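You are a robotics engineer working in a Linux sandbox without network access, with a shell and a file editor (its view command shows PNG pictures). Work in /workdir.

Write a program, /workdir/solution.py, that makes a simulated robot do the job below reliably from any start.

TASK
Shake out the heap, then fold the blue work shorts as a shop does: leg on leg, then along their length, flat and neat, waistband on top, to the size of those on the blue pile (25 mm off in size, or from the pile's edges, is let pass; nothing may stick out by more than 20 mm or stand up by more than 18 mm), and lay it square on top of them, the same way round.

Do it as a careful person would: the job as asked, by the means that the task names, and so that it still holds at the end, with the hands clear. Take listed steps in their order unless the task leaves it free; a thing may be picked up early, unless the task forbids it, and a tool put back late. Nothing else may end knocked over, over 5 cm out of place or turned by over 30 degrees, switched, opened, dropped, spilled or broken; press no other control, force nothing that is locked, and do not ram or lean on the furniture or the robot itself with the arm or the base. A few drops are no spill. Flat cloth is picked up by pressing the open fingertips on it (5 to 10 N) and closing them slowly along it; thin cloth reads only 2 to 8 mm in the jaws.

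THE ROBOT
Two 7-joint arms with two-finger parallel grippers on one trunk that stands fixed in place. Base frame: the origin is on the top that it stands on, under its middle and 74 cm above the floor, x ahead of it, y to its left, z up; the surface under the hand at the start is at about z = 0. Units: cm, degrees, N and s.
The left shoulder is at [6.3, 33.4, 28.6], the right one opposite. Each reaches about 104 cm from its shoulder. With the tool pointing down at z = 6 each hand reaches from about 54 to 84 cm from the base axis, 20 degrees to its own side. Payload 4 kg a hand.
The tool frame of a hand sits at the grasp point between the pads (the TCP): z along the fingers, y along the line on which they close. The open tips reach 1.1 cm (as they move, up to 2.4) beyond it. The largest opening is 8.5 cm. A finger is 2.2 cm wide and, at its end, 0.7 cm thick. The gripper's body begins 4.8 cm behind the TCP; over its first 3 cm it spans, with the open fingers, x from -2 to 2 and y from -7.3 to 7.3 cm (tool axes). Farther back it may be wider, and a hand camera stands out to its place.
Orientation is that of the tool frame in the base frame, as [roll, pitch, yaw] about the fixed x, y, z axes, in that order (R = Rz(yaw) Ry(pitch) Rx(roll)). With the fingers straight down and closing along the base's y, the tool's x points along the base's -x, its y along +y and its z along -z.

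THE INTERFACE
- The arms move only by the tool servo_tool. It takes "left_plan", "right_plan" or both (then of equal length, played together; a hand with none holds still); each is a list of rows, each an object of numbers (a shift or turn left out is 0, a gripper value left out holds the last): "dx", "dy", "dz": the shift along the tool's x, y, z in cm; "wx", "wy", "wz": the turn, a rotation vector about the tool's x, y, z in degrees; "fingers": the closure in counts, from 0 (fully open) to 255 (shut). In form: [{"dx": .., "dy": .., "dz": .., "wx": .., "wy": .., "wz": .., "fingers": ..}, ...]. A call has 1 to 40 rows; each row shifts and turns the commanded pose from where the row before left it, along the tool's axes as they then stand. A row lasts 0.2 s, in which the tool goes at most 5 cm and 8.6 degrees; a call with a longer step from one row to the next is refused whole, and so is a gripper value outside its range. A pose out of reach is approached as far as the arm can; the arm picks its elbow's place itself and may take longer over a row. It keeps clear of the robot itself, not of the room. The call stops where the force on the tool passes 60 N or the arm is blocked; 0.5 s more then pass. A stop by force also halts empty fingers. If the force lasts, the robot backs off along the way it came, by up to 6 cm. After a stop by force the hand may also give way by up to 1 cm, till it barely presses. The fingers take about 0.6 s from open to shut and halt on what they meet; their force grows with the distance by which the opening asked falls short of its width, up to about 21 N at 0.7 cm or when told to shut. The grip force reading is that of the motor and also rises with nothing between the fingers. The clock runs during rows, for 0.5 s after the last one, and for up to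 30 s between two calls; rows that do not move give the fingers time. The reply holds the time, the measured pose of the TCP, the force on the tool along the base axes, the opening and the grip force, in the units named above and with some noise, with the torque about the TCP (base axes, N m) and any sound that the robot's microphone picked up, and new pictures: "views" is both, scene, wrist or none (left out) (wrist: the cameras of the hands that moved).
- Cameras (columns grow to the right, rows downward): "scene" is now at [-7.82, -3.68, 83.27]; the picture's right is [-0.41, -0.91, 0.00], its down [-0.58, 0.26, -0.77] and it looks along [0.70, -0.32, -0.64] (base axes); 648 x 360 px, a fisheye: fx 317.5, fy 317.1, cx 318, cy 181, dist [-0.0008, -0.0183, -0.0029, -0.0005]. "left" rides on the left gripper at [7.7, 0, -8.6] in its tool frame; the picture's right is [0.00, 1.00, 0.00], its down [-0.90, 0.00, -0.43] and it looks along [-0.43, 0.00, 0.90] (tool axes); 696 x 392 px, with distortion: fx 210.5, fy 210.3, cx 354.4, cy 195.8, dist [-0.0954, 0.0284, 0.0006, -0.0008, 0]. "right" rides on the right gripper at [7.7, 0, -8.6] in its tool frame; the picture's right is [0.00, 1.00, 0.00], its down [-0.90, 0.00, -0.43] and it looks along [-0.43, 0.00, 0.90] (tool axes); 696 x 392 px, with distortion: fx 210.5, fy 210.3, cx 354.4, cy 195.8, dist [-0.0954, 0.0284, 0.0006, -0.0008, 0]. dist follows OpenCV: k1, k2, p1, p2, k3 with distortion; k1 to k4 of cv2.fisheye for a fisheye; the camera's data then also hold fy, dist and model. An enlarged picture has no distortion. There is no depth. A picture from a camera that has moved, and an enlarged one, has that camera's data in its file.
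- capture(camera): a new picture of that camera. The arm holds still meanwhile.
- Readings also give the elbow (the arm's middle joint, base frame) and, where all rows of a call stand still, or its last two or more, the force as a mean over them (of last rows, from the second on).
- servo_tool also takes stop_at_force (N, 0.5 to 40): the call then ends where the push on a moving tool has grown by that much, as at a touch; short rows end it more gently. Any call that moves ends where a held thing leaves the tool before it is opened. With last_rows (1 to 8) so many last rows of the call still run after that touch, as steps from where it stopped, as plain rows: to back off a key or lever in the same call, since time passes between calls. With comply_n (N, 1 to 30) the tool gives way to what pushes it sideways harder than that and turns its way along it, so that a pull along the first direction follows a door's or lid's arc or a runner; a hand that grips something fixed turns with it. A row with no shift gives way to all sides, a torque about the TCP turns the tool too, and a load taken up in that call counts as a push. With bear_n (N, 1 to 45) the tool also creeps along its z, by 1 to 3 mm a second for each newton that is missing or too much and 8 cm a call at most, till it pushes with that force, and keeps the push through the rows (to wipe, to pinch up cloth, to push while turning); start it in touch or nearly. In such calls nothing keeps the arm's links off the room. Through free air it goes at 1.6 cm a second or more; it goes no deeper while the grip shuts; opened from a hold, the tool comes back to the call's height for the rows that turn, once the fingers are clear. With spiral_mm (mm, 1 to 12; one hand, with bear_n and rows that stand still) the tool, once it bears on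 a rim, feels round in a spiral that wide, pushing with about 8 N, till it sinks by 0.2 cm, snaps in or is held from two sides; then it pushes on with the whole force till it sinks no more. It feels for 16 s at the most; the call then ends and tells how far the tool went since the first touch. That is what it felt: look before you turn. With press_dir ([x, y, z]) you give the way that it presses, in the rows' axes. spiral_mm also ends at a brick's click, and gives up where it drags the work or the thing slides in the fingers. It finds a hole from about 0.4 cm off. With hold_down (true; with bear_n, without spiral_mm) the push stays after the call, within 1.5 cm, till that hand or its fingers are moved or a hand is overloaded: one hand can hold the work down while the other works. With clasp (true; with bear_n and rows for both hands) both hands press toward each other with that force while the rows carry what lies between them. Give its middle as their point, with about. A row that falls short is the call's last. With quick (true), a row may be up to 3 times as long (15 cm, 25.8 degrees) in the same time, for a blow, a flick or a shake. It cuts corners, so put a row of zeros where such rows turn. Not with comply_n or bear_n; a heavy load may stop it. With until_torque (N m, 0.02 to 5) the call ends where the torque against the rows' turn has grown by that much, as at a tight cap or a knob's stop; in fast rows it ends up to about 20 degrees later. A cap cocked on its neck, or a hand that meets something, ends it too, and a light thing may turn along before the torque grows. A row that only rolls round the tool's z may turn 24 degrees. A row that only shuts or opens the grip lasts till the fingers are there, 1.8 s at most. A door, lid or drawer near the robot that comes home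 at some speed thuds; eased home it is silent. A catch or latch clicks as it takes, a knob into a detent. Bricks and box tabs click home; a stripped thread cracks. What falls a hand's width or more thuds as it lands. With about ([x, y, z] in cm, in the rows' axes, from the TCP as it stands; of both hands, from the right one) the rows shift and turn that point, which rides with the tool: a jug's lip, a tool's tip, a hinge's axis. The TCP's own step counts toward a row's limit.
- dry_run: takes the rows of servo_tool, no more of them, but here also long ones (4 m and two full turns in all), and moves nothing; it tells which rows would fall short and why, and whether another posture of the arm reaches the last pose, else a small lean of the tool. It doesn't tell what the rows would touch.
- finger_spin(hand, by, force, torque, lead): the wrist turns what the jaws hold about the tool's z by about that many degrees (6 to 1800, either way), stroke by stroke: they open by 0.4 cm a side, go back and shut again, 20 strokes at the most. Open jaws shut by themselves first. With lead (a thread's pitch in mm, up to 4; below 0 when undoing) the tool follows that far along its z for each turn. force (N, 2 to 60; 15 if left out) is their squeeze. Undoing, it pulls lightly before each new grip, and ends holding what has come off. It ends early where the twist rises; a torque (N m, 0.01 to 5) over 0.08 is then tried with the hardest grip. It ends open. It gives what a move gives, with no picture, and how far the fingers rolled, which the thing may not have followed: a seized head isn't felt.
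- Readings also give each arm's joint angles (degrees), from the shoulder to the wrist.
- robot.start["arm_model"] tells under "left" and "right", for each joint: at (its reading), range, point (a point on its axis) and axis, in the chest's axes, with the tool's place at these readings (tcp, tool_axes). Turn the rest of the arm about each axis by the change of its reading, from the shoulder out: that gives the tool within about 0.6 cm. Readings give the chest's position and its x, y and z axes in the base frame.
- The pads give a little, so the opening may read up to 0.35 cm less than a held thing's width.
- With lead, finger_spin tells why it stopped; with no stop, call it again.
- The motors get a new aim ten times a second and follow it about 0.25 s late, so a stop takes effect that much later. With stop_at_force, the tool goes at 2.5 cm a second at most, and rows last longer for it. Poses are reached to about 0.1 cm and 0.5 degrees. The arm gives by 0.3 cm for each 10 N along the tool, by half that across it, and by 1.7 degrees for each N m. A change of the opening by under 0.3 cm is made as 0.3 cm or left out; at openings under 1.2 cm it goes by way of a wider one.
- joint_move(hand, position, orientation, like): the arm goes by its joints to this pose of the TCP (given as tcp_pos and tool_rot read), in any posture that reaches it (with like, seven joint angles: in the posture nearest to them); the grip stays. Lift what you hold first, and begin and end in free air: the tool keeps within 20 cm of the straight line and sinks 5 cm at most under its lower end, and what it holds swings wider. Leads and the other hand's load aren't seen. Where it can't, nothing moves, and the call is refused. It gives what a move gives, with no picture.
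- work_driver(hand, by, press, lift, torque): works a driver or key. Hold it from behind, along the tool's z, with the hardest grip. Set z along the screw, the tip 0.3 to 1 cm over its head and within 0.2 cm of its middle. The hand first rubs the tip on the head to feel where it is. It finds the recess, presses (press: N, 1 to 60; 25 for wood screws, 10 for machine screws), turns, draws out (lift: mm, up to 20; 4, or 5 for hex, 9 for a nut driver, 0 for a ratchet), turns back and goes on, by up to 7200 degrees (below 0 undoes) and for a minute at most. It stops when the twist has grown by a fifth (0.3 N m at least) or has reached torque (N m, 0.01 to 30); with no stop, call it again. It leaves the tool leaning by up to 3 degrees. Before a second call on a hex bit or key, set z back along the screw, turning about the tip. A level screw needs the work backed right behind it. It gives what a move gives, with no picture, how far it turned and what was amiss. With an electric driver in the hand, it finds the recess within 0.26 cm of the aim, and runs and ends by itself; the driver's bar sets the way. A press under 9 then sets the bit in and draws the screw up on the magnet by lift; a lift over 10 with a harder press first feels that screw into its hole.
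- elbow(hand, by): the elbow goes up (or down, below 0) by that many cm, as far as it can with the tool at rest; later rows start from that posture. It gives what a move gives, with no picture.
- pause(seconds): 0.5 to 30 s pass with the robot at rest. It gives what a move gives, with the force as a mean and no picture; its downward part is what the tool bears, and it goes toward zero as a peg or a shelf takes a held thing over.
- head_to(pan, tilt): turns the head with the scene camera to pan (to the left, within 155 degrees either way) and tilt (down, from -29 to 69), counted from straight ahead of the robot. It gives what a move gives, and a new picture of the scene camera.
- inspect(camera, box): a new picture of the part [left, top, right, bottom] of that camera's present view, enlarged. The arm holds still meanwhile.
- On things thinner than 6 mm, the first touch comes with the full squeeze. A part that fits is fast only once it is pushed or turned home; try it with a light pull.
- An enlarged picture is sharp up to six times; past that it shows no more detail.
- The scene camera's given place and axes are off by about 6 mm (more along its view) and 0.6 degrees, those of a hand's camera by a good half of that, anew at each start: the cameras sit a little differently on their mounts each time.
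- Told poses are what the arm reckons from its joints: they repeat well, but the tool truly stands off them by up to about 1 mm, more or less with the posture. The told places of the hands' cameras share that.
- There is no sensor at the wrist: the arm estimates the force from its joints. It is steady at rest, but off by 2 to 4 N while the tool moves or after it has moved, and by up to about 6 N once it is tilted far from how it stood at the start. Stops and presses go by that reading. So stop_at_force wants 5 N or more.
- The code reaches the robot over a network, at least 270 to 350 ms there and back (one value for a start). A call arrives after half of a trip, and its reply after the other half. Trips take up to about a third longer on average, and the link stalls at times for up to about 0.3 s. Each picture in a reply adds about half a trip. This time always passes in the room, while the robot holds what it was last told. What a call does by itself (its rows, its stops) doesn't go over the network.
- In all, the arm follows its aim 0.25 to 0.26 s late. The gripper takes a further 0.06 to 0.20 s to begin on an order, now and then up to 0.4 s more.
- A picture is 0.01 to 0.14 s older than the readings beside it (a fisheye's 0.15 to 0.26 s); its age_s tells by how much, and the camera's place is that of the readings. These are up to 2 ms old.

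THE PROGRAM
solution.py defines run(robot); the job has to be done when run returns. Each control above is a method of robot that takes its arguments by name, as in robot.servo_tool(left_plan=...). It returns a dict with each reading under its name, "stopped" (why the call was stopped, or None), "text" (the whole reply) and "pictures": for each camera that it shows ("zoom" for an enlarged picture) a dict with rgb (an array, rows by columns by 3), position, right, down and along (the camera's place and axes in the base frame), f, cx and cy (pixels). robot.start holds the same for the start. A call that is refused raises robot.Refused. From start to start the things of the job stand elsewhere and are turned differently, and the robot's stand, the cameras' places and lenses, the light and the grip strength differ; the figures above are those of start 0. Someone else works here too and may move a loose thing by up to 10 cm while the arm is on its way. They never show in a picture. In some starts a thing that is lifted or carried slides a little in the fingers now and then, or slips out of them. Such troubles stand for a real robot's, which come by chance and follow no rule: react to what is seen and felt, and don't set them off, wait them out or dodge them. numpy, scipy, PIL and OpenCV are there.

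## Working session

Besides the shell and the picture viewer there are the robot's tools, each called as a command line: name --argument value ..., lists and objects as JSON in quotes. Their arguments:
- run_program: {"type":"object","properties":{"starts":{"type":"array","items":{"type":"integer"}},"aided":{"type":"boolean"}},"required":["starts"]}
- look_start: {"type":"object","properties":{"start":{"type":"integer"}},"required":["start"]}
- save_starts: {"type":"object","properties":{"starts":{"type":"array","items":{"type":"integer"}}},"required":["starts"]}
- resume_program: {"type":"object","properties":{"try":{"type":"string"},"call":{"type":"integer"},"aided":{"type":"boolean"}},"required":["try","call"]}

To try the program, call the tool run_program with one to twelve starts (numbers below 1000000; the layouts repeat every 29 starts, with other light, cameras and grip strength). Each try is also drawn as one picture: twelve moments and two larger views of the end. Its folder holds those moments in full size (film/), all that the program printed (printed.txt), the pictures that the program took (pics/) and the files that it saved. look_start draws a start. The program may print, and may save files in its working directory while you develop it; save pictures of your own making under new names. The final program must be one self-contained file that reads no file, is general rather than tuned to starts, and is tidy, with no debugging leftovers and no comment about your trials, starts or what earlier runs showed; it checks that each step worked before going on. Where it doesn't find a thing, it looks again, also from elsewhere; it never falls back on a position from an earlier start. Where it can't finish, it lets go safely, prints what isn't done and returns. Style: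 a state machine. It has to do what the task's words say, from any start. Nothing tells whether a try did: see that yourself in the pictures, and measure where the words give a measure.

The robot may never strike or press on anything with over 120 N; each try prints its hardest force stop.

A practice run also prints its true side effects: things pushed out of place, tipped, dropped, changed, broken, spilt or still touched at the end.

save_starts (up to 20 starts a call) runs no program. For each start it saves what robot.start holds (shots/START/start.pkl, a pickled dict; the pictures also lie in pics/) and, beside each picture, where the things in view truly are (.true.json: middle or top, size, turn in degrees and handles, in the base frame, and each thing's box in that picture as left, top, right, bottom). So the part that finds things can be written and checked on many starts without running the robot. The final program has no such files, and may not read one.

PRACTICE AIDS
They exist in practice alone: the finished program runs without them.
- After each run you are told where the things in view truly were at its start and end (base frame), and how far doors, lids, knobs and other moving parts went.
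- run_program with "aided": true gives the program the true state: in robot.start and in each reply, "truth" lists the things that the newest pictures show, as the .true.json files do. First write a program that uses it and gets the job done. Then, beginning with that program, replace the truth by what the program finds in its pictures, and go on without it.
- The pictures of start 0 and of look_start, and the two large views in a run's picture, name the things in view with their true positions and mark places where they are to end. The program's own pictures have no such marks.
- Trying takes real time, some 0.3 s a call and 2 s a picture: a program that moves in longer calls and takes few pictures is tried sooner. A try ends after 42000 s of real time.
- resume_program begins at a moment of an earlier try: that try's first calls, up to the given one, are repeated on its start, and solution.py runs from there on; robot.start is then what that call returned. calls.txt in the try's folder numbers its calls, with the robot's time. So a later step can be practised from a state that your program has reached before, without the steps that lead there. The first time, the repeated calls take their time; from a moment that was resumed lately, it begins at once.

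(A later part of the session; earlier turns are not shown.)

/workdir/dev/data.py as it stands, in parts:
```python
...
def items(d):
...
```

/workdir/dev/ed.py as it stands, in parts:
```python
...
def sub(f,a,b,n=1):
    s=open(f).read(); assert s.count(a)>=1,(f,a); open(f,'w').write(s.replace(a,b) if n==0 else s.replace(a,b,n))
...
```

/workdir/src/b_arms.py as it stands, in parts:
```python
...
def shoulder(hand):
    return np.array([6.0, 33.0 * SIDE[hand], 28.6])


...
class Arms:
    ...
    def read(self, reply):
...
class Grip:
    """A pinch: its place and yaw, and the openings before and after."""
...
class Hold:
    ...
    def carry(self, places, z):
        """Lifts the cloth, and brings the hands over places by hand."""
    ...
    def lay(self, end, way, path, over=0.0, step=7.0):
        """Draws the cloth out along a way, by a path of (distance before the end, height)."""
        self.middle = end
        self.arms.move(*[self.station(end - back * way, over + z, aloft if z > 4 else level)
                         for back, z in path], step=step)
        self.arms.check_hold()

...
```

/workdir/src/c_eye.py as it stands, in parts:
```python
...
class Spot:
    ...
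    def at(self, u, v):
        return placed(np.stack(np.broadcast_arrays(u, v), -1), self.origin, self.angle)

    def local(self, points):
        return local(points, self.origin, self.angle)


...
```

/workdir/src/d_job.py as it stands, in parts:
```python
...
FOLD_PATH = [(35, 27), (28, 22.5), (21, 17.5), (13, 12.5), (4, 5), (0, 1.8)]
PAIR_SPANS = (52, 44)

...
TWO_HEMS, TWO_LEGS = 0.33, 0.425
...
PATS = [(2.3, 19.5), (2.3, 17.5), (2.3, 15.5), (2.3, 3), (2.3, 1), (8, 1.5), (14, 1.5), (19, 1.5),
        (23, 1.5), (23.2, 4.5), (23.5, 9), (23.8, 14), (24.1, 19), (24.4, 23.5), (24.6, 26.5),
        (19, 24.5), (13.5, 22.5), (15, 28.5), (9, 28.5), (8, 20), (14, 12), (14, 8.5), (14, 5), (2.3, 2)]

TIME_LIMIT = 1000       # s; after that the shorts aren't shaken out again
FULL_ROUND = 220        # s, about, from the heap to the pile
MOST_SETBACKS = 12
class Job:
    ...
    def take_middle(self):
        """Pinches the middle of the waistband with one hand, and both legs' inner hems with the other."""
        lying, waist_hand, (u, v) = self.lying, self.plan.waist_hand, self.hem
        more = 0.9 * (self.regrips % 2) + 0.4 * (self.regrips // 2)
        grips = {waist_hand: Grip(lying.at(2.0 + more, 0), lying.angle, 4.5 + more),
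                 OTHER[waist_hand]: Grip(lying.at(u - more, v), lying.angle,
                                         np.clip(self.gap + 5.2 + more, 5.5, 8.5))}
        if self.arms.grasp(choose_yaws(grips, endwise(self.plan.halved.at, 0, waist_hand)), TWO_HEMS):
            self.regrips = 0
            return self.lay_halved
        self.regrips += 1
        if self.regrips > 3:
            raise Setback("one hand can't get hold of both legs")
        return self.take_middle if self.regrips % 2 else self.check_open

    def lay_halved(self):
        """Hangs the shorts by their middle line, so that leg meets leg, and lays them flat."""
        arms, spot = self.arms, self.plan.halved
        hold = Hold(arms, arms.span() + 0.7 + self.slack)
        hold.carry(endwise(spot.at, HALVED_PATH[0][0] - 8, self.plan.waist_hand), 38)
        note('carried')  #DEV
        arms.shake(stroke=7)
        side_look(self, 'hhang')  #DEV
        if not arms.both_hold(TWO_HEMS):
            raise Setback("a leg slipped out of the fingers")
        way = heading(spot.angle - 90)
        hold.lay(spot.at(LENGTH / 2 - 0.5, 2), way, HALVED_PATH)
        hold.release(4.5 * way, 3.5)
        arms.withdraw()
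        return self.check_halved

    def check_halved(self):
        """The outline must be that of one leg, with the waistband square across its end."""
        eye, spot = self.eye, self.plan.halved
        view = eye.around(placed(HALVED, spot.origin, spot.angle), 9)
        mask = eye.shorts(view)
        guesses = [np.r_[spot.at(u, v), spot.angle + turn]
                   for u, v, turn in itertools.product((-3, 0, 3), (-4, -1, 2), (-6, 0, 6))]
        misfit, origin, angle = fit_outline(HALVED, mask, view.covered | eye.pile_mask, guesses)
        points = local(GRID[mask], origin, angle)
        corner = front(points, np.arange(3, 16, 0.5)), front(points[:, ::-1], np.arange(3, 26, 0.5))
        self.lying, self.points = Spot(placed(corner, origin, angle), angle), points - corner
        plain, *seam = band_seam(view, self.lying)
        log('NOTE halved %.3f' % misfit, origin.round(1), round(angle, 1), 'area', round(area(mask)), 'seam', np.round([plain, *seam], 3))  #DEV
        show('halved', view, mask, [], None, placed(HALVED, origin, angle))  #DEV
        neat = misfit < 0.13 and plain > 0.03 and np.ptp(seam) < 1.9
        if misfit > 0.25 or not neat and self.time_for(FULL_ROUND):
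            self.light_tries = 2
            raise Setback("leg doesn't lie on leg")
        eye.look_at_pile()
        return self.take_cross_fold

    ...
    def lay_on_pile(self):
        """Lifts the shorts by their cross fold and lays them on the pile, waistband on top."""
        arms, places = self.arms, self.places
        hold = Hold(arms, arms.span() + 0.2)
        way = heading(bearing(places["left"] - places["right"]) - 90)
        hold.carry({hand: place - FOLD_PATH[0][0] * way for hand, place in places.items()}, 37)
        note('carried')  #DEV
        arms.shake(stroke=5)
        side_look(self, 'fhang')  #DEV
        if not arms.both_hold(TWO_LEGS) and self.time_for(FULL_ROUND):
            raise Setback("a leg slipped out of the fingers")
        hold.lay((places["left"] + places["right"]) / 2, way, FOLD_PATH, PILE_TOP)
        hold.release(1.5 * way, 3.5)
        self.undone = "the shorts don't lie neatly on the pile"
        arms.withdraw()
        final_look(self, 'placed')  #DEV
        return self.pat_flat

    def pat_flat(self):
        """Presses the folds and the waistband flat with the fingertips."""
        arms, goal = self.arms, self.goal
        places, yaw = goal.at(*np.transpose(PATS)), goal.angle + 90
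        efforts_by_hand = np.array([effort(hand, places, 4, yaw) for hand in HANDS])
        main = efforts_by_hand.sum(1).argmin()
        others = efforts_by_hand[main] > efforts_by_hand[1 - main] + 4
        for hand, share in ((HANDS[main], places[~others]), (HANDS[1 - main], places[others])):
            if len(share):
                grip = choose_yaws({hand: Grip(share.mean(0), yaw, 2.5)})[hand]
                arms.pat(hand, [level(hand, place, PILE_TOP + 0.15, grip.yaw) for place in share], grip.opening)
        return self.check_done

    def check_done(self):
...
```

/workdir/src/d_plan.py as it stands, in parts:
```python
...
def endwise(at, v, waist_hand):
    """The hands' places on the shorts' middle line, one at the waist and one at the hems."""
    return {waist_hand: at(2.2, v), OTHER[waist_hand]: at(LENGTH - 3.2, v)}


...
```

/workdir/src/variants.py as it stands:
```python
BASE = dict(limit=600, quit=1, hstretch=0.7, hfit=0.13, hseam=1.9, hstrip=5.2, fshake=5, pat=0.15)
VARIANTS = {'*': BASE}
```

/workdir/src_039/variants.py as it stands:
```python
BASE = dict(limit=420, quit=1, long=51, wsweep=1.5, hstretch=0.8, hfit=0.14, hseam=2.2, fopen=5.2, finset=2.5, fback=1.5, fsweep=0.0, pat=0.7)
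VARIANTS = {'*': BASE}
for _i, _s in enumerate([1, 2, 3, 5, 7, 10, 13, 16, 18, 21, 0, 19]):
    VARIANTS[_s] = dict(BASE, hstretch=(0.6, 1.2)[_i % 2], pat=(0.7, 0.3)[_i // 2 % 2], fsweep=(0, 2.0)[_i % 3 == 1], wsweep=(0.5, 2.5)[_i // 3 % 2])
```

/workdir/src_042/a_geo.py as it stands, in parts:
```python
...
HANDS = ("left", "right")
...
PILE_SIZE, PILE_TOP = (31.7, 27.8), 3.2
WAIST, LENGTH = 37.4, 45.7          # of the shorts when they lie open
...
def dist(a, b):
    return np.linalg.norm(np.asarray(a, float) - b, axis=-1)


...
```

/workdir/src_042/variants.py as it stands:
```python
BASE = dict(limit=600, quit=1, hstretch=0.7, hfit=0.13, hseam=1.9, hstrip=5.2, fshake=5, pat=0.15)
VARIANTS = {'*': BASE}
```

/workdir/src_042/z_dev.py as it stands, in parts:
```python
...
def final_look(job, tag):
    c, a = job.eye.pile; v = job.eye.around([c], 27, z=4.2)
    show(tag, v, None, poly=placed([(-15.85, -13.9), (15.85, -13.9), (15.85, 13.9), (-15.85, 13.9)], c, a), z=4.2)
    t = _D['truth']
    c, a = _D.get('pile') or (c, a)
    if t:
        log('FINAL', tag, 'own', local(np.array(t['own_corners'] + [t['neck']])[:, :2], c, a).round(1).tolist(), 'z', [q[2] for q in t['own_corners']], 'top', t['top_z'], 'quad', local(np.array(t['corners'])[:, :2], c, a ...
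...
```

```bash
cd /workdir; cat > /tmp/e9.py <<'E'
exec(open('/workdir/dev/ed.py').read())
sub(J,"Grip(lying.at(2.0 + more, 0), lying.angle, 4.5 + more)","Grip(lying.at(3.8 + more, 0), lying.angle, 5.0 + more)")
sub(J,"endwise(self.plan.halved.at, 0, waist_hand)), TWO_HEMS):","endwise(self.plan.halved.at, 0, waist_hand)), TWO_HEMS, force=8):")
sub(P,"{waist_hand: at(2.2, v),","{waist_hand: at(3.5, v),")
sub(J,"hold.lay(spot.at(LENGTH / 2 - 0.5, 2), way","hold.lay(spot.at(LENGTH / 2, 2), way")
sub(J,"neat = misfit < 0.13 and plain > 0.03 and np.ptp(seam) < 1.9","neat = misfit < 0.135 and spot.local(origin)[1] < 4 and plain > 0.03 and np.ptp(seam) < 2.6")
sub(J,'''        hold.carry({hand: place - FOLD_PATH[0][0] * way for hand, place in places.items()}, 37)
''','''        cramped = any(dist(places[hand] - FOLD_PATH[0][0] * way, shoulder(hand)[:2]) < 13 for hand in HANDS)
        path = SHORT_FOLD_PATH if cramped else FOLD_PATH
        hold.carry({hand: place - path[0][0] * way for hand, place in places.items()}, 37)
''')
sub(J,"/ 2, way, FOLD_PATH, PILE_TOP)","/ 2, way, path, PILE_TOP)")
sub(J,'''PAIR_SPANS =''','''SHORT_FOLD_PATH = [(30, 27), (25, 22.5), (19.5, 17.5)] + FOLD_PATH[3:]
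PAIR_SPANS =''')
sub(J,'''        (19, 24.5), (13.5, 22.5), (15, 28.5), (9, 28.5), (8, 20), (14, 12), (14, 8.5), (14, 5), (2.3, 2)]
''','''        (19, 24.5), (13.5, 22.5), (15, 28.5), (9, 28.5), (8, 20), (14, 12), (14, 8.5), (14, 5), (2.3, 2)]
PATS2 = [(2.3, 13), (2.3, 10.5), (2.3, 8), (2.3, 5.5), (5, 1.5), (11, 1.5), (16.5, 1.5), (21, 3.5), (23.3, 6.7), (23.6, 11.5),  #DEV
         (24, 16.5), (24.2, 21.3), (21.5, 26), (16, 24), (12, 26), (9, 23.5), (5.5, 18), (8, 14), (8, 9), (8, 5), (19, 7), (19, 13), (19, 19)]  #DEV
''')
sub(J,'''    def pat_flat(self):
''','''    def pat_flat(self, PATS=PATS):
''')
sub(J,'''grip.opening)
        return self.check_done''','''grip.opening)
        if PATS is not PATS2: final_look(self, 'placed'); return self.pat_flat(PATS2)  #DEV
        return self.check_done''')
open('/workdir/src/variants.py','w').write("BASE = dict(limit=720, quit=1)\nVARIANTS = {'*': BASE}\n")
E
python3 /tmp/e9.py; sh dev/build.sh;  for s in 3 19 25; do timeout 500 python3 dev/mock.py $s 2>&1 | cut -c1-170 | tail -22 > /tmp/mock$s.txt & done; wait; tail -n 30 /tmp/mock{3,19,25}.txt; grep -n "VAR" src/d_job.py
```

```text
==> /tmp/mock3.txt <==
The shorts lie folded on the pile.
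3 plan left ([29.0, -12.0], 70.0, 1.2) ([32.0, 2.0], -50.0, 1.4) ([76.0, -16.0], 0.0, 0.0) ([26.0, 8.0], -35.0, 2.2) ([20.0, -15.0], -35.0, 0.4)
apex ['right', 'left'] ['right']
NOTE ends 0.1 [44.5, 44.5] w 37.0
NOTE gap 6.5 at 41.4 0.1
NOTE gap 2.8 at 41.4 0.0
NOTE halved 0.023 [ 20. -15.] -35.0 area 1070 seam [0.287 4.38  4.38 ]
NOTE done [-15.5 -12.4] [13.1 14.1] seam [0.26 4.38 4.38]


==> /tmp/mock19.txt <==
The shorts lie folded on the pile.
19 plan right ([29.0, -8.0], 70.0, 1.0) ([29.0, 26.0], -80.0, 2.9) ([76.0, 26.0], 5.0, 4.9) ([28.0, 2.0], 45.0, 8.1) ([42.0, -10.0], 45.0, 0.0)
apex ['right', 'left'] ['right', 'left']
NOTE ends 0.4 [44.5, 44.25] w 37.0
NOTE gap 6.5 at 41.3 0.4
NOTE gap 3.0 at 41.3 0.4
NOTE halved 0.020 [ 42.5 -10.5] 45.0 area 1066 seam [0.281 4.54  4.06 ]
  MOCK strain 0.0 gap 3.5 roll 143 ['move', 'reach', 'pinch'] [45. 25.  3.] [57.  9.  3.]
  MOCK strain 0.0 gap 3.5 roll 143 ['work_fingers', 'pinch', 'grasp'] [45. 25.  3.] [57.  9.  3.]
  MOCK strain 0.0 gap 3.5 roll 143 ['move', 'grasp', 'take_cross_fold'] [45. 25.  6.] [57.  9.  6.]
  MOCK strain 0.0 gap -3.1 roll 143 ['move', 'carry', 'lay_on_pile'] [ 4. 52. 39.] [16. 35. 39.]
  MOCK strain 0.0 gap -4.2 roll 49 ['shake', 'lay_on_pile', 'run'] [ 4. 52. 39.] [16. 35. 39.]
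  MOCK strain 0.0 gap -4.7 roll 72 ['move', 'lay', 'lay_on_pile'] [31. 73.  7.] [43. 56.  7.]
NOTE done [-15.4 -12.6] [13.2 13.9] seam [0.26 4.7  4.22]


==> /tmp/mock25.txt <==
The shorts lie folded on the pile.
25 plan right ([29.0, -8.0], 70.0, 1.0) ([32.0, 14.0], -90.0, 2.4) ([74.0, 16.0], -20.0, 4.9) ([28.0, -3.0], 45.0, 3.9) ([42.0, -16.0], 45.0, 0.2)
apex ['right', 'left'] ['right', 'left']
NOTE ends -0.4 [44.25, 44.5] w 37.7
NOTE gap 6.2 at 41.3 -0.5
NOTE gap 3.0 at 41.3 -0.5
NOTE halved 0.018 [ 42.5 -16.4] 45.0 area 1068 seam [0.28 4.22 4.22]
  MOCK strain 0.0 gap 1.8 roll 107 ['move', 'carry', 'lay_on_pile'] [10. 43. 39.] [26. 30. 39.]
NOTE done [-15.4 -12.7] [13.2 14. ] seam [0.273 4.38  4.54 ]

50:        return self.arms.reply["time"] + seconds < VAR['limit']
475:        if state == job.give_up and VAR['quit']: return  #DEV
```

```bash
cd /workdir; rm -rf src_043; cp -r src src_043
```

```text
(no output)
```

run_program --starts '[41,49,51,54,31,32,34,36,42,43,44,46]' --aided true

```text
start 41: the program ran to its end; ended at 739 s after 232 calls; force stops 0; side effects: work shorts is still touched; picture: runs/043_start41/film.png
truly, at the start (base frame, cm): blue work shorts middle [38.2, -41.3, 3.2], its own corners (two of the hem, then the upper outer ends) [[36.8, -35.2, 0.1], [31.6, -45.0, 0.1], [28.8, -44.9, 2.6], [33.7, -32.3, 0.5]], the middle of its top edge [32.2, -47.5, 4.5], 20% lying open; folded blue work shorts middle [61.8, -6.7, 2.4], turned 43.0 degrees; folded blue work shorts middle [63.1, -8.2, 0.8], turned 40.0 degrees
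truly, at the end (base frame, cm): blue work shorts middle [33.4, -29.5, 9.3], its own corners (two of the hem, then the upper outer ends) [[40.6, -33.3, 30.5], [38.4, -34.4, 33.2], [17.6, -15.7, 1.9], [23.9, -13.3, 3.5]], the middle of its top edge [29.4, -14.5, 0.1], 19% lying open; folded blue work shorts middle [63.1, -8.2, 0.8], turned 40.0 degrees; folded blue work shorts middle [61.8, -6.7, 2.4], turned 43.0 degrees
Setback: the right hand doesn't hold the cloth
Setback: a move was stopped: stopped in row 14 (left hand): the arm was blocked (arm near the other arm); the commanded pose is now the measured one
Setback: the right hand doesn't hold the cloth
Setback: an arm can't get where it should

start 49: the program ran to its end; ended at 498 s after 149 calls; force stops 0; side effects: none; picture: runs/043_start49/film.png
truly, at the start (base frame, cm): blue work shorts middle [33.4, -51.7, 3.2], its own corners (two of the hem, then the upper outer ends) [[32.0, -45.6, 0.1], [26.8, -55.5, 0.1], [24.0, -55.4, 2.6], [28.8, -42.7, 0.5]], the middle of its top edge [27.4, -57.9, 4.5], 19% lying open; folded blue work shorts middle [58.6, -15.7, 2.4], turned 47.0 degrees; folded blue work shorts middle [60.2, -16.8, 0.8], turned 44.0 degrees
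truly, at the end (base frame, cm): blue work shorts middle [57.5, -19.0, 4.1], its own corners (two of the hem, then the upper outer ends) [[63.4, -2.6, 4.3], [66.7, -2.7, 3.4], [51.2, -4.1, 3.9], [49.6, -6.3, 3.3]], the middle of its top edge [37.5, -18.1, 4.4], 32% lying open
The shorts lie folded on the pile.

start 51: the program ran to its end; ended at 296 s after 85 calls; force stops 0; side effects: none; picture: runs/043_start51/film.png
truly, at the start (base frame, cm): blue work shorts middle [42.6, -49.4, 3.2], its own corners (two of the hem, then the upper outer ends) [[43.1, -43.2, 0.1], [35.2, -51.0, 0.1], [32.5, -50.1, 2.6], [40.9, -39.5, 0.5]], the middle of its top edge [35.1, -53.6, 4.5], 19% lying open; folded blue work shorts middle [69.7, -15.8, 2.4], turned 60.0 degrees; folded blue work shorts middle [70.8, -17.4, 0.8], turned 57.0 degrees
truly, at the end (base frame, cm): blue work shorts middle [72.0, -22.7, 4.1], its own corners (two of the hem, then the upper outer ends) [[73.3, -6.3, 3.8], [78.0, -5.3, 3.1], [65.1, -9.1, 3.9], [62.8, -11.8, 3.4]], the middle of its top edge [53.5, -24.0, 4.3], 32% lying open
The shorts lie folded on the pile.

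start 54: the program ran to its end; ended at 341 s after 105 calls; force stops 0; side effects: none; picture: runs/043_start54/film.png
truly, at the start (base frame, cm): blue work shorts middle [61.3, 30.6, 3.2], its own corners (two of the hem, then the upper outer ends) [[55.1, 31.5, 0.1], [62.6, 23.2, 0.1], [61.5, 20.5, 2.6], [51.3, 29.5, 0.5]], the middle of its top edge [65.1, 22.9, 4.5], 20% lying open; folded blue work shorts middle [28.9, 52.7, 2.4], turned 150.0 degrees; folded blue work shorts middle [30.5, 53.8, 0.8], turned 147.0 degrees
truly, at the end (base frame, cm): blue work shorts middle [33.3, 52.1, 4.3], its own corners (two of the hem, then the upper outer ends) [[14.7, 56.3, 3.4], [26.5, 37.4, 3.2], [28.9, 36.3, 3.5], [18.9, 48.6, 3.4]], the middle of its top edge [33.7, 36.9, 5.4], 34% lying open; folded blue work shorts middle [28.9, 52.7, 2.4], turned 150.0 degrees; folded blue work shorts middle [30.5, 53.8, 0.8], turned 147.0 degrees
The shorts lie folded on the pile.

start 31: the program ran to its end; ended at 720 s after 223 calls; force stops 0; side effects: work shorts is still touched; picture: runs/043_start31/film.png
truly, at the start (base frame, cm): blue work shorts middle [60.0, -19.2, 3.2], its own corners (two of the hem, then the upper outer ends) [[54.3, -16.6, 0.1], [58.9, -26.7, 0.1], [57.1, -28.9, 2.6], [50.1, -17.3, 0.5]], the middle of its top edge [61.2, -27.7, 4.5], 19% lying open; folded blue work shorts middle [57.2, 22.9, 2.4], turned 102.0 degrees; folded blue work shorts middle [58.9, 22.6, 0.8], turned 100.0 degrees
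truly, at the end (base frame, cm): blue work shorts middle [44.5, -20.0, 0.9], its own corners (two of the hem, then the upper outer ends) [[69.6, -21.5, 1.7], [68.2, -28.9, 0.5], [31.1, -2.8, 0.8], [30.2, -1.5, 1.4]], the middle of its top edge [19.0, -16.2, 1.9], 44% lying open; folded blue work shorts middle [58.9, 22.6, 0.8], turned 100.0 degrees; folded blue work shorts middle [57.2, 22.9, 2.4], turned 102.0 degrees
Setback: an arm can't get where it should
Setback: a move was stopped: stopped in row 1 (left hand): the arm was blocked (hand on the other arm); the commanded pose is now the measured one
Setback: a move was stopped: stopped in row 1 (left hand): the arm was blocked (hand on the other arm); the commanded pose is now the measured one

start 32: the program ran to its end; ended at 750 s after 242 calls; force stops 0; side effects: work shorts is still touched; picture: runs/043_start32/film.png
truly, at the start (base frame, cm): blue work shorts middle [61.5, -17.7, 3.2], its own corners (two of the hem, then the upper outer ends) [[55.7, -15.4, 0.1], [61.0, -25.2, 0.1], [59.3, -27.5, 2.6], [51.5, -16.5, 0.5]], the middle of its top edge [63.4, -26.1, 4.5], 20% lying open; folded blue work shorts middle [61.6, 25.4, 2.4], turned 93.0 degrees; folded blue work shorts middle [63.5, 25.6, 0.8], turned 90.0 degrees
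truly, at the end (base frame, cm): blue work shorts middle [60.8, -25.5, 1.6], its own corners (two of the hem, then the upper outer ends) [[32.0, -14.6, 0.2], [69.0, 1.0, 1.4], [72.3, -37.3, 12.0], [55.4, -42.8, -9.5]], the middle of its top edge [70.6, -44.1, 0.1], 58% lying open
Setback: the waistband isn't where it was laid

start 34: the program ran to its end; ended at 447 s after 127 calls; force stops 0; side effects: none; picture: runs/043_start34/film.png
truly, at the start (base frame, cm): blue work shorts middle [69.7, -20.3, 3.2], its own corners (two of the hem, then the upper outer ends) [[65.5, -15.7, 0.1], [65.7, -26.8, 0.1], [63.2, -28.1, 2.6], [61.3, -14.7, 0.5]], the middle of its top edge [67.5, -28.7, 4.5], 20% lying open; folded blue work shorts middle [62.6, 22.6, 2.4], turned 81.0 degrees; folded blue work shorts middle [64.2, 21.6, 0.8], turned 78.0 degrees
truly, at the end (base frame, cm): blue work shorts middle [62.8, 18.9, 4.2], its own corners (two of the hem, then the upper outer ends) [[61.1, 38.1, 3.4], [57.8, 36.1, 4.4], [49.4, 25.8, 4.1], [52.3, 26.7, 4.4]], the middle of its top edge [46.1, 10.1, 4.8], 32% lying open
The shorts lie folded on the pile.

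start 36: the program ran to its end; ended at 736 s after 241 calls; force stops 0; side effects: work shorts is still touched; picture: runs/043_start36/film.png
truly, at the start (base frame, cm): blue work shorts middle [70.1, -16.7, 3.2], its own corners (two of the hem, then the upper outer ends) [[65.7, -12.3, 0.1], [66.5, -23.4, 0.1], [64.0, -24.8, 2.6], [61.5, -11.5, 0.5]], the middle of its top edge [68.3, -25.1, 4.5], 19% lying open; folded blue work shorts middle [55.9, 19.2, 2.4], turned 93.0 degrees; folded blue work shorts middle [57.8, 19.3, 0.8], turned 91.0 degrees
truly, at the end (base frame, cm): blue work shorts middle [74.3, -30.0, 7.9], its own corners (two of the hem, then the upper outer ends) [[70.8, -27.9, 0.1], [81.1, -40.3, 30.3], [61.7, -22.3, 6.2], [57.5, -20.3, 1.2]], the middle of its top edge [71.4, -12.4, 0.9], 22% lying open; folded blue work shorts middle [57.8, 19.3, 0.8], turned 91.0 degrees; folded blue work shorts middle [55.9, 19.2, 2.4], turned 93.0 degrees
Setback: a move was stopped: stopped in row 1 (left hand): the arm was blocked (hand on the other arm); the commanded pose is now the measured one

start 42: the program ran to its end; ended at 620 s after 245 calls; force stops 1, the hardest at 68 N; side effects: none; picture: runs/043_start42/film.png
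truly, at the start (base frame, cm): blue work shorts middle [53.5, -19.4, 3.2], its own corners (two of the hem, then the upper outer ends) [[49.5, -14.6, 0.1], [49.3, -25.8, 0.1], [46.7, -27.0, 2.6], [45.4, -13.5, 0.5]], the middle of its top edge [51.0, -27.7, 4.5], 19% lying open; folded blue work shorts middle [46.0, 19.9, 2.4], turned 86.0 degrees; folded blue work shorts middle [48.0, 19.5, 0.8], turned 84.0 degrees
truly, at the end (base frame, cm): blue work shorts middle [46.9, 17.6, 4.2], its own corners (two of the hem, then the upper outer ends) [[42.9, 35.4, 3.4], [39.7, 33.0, 5.1], [33.5, 23.9, 3.8], [34.6, 24.8, 4.9]], the middle of its top edge [31.9, 5.9, 4.6], 31% lying open
Setback: the shorts aren't where they were laid
Setback: a move was stopped: stopped in row 23 (left hand): the force on the tool passed its limit at 68 N (the readings are from after the stop); the commanded pose is now the measured one
Setback: the shorts aren't in sight
Setback: the shorts aren't in sight
Setback: the shorts aren't in sight
Setback: the shorts aren't in sight
Setback: the shorts aren't in sight
Setback: the shorts aren't in sight
Setback: the shorts aren't in sight
Setback: the shorts aren't in sight
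Setback: the shorts aren't in sight
Setback: the shorts aren't in sight

start 43: the program ran to its end; ended at 860 s after 258 calls; force stops 1, the hardest at 62 N; side effects: work shorts is still touched; picture: runs/043_start43/film.png
truly, at the start (base frame, cm): blue work shorts middle [66.6, -17.2, 3.2], its own corners (two of the hem, then the upper outer ends) [[63.2, -12.0, 0.1], [61.7, -23.0, 0.1], [59.0, -23.9, 2.6], [59.2, -10.4, 0.5]], the middle of its top edge [63.2, -25.1, 4.5], 20% lying open; folded blue work shorts middle [53.9, 23.3, 2.4], turned 102.0 degrees; folded blue work shorts middle [55.6, 23.0, 0.8], turned 100.0 degrees
truly, at the end (base frame, cm): blue work shorts middle [43.1, -3.5, 14.7], its own corners (two of the hem, then the upper outer ends) [[53.1, 4.2, 20.0], [50.5, -3.5, 0.1], [41.8, -4.5, 0.7], [43.0, 10.0, 16.5]], the middle of its top edge [35.4, -0.4, 7.2], 13% lying open
Setback: an arm can't get where it should
Setback: a move was stopped: stopped in row 1 (left hand): the arm was blocked (hand on the other arm); the commanded pose is now the measured one

start 44: the program ran to its end; ended at 945 s after 285 calls; force stops 0; side effects: none; picture: runs/043_start44/film.png
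truly, at the start (base frame, cm): blue work shorts middle [61.5, -17.3, 3.2], its own corners (two of the hem, then the upper outer ends) [[55.8, -14.7, 0.1], [60.4, -24.9, 0.1], [58.6, -27.1, 2.6], [51.6, -15.5, 0.5]], the middle of its top edge [62.8, -25.8, 4.5], 19% lying open; folded blue work shorts middle [60.7, 22.0, 2.4], turned 77.0 degrees; folded blue work shorts middle [61.9, 20.7, 0.8], turned 74.0 degrees
truly, at the end (base frame, cm): blue work shorts middle [58.8, 16.8, 4.0], its own corners (two of the hem, then the upper outer ends) [[41.9, 19.3, 1.1], [59.1, 36.7, 3.7], [49.1, 28.8, 3.7], [44.7, 21.1, 3.7]], the middle of its top edge [44.6, 10.9, 5.6], 35% lying open

start 46: the program ran to its end; ended at 474 s after 136 calls; force stops 1, the hardest at 82 N; side effects: none; picture: runs/043_start46/film.png
truly, at the start (base frame, cm): blue work shorts middle [62.5, -18.9, 3.2], its own corners (two of the hem, then the upper outer ends) [[57.4, -15.2, 0.1], [59.9, -26.0, 0.1], [57.7, -27.8, 2.6], [53.1, -15.0, 0.5]], the middle of its top edge [62.0, -27.5, 4.5], 19% lying open; folded blue work shorts middle [62.2, 20.4, 2.4], turned 91.0 degrees
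truly, at the end (base frame, cm): blue work shorts middle [62.9, 17.3, 4.1], its own corners (two of the hem, then the upper outer ends) [[54.6, 32.0, 3.7], [58.0, 34.5, 4.5], [49.5, 23.3, 5.1], [50.1, 23.1, 3.8]], the middle of its top edge [49.3, 5.3, 3.9], 32% lying open
Setback: a move was stopped: stopped in row 12 (left hand): the force on the tool passed its limit at 82 N (the readings are from after the stop); the commanded pose is now the measured one
Setback: the right hand doesn't hold the cloth
The shorts lie folded on the pile.
```

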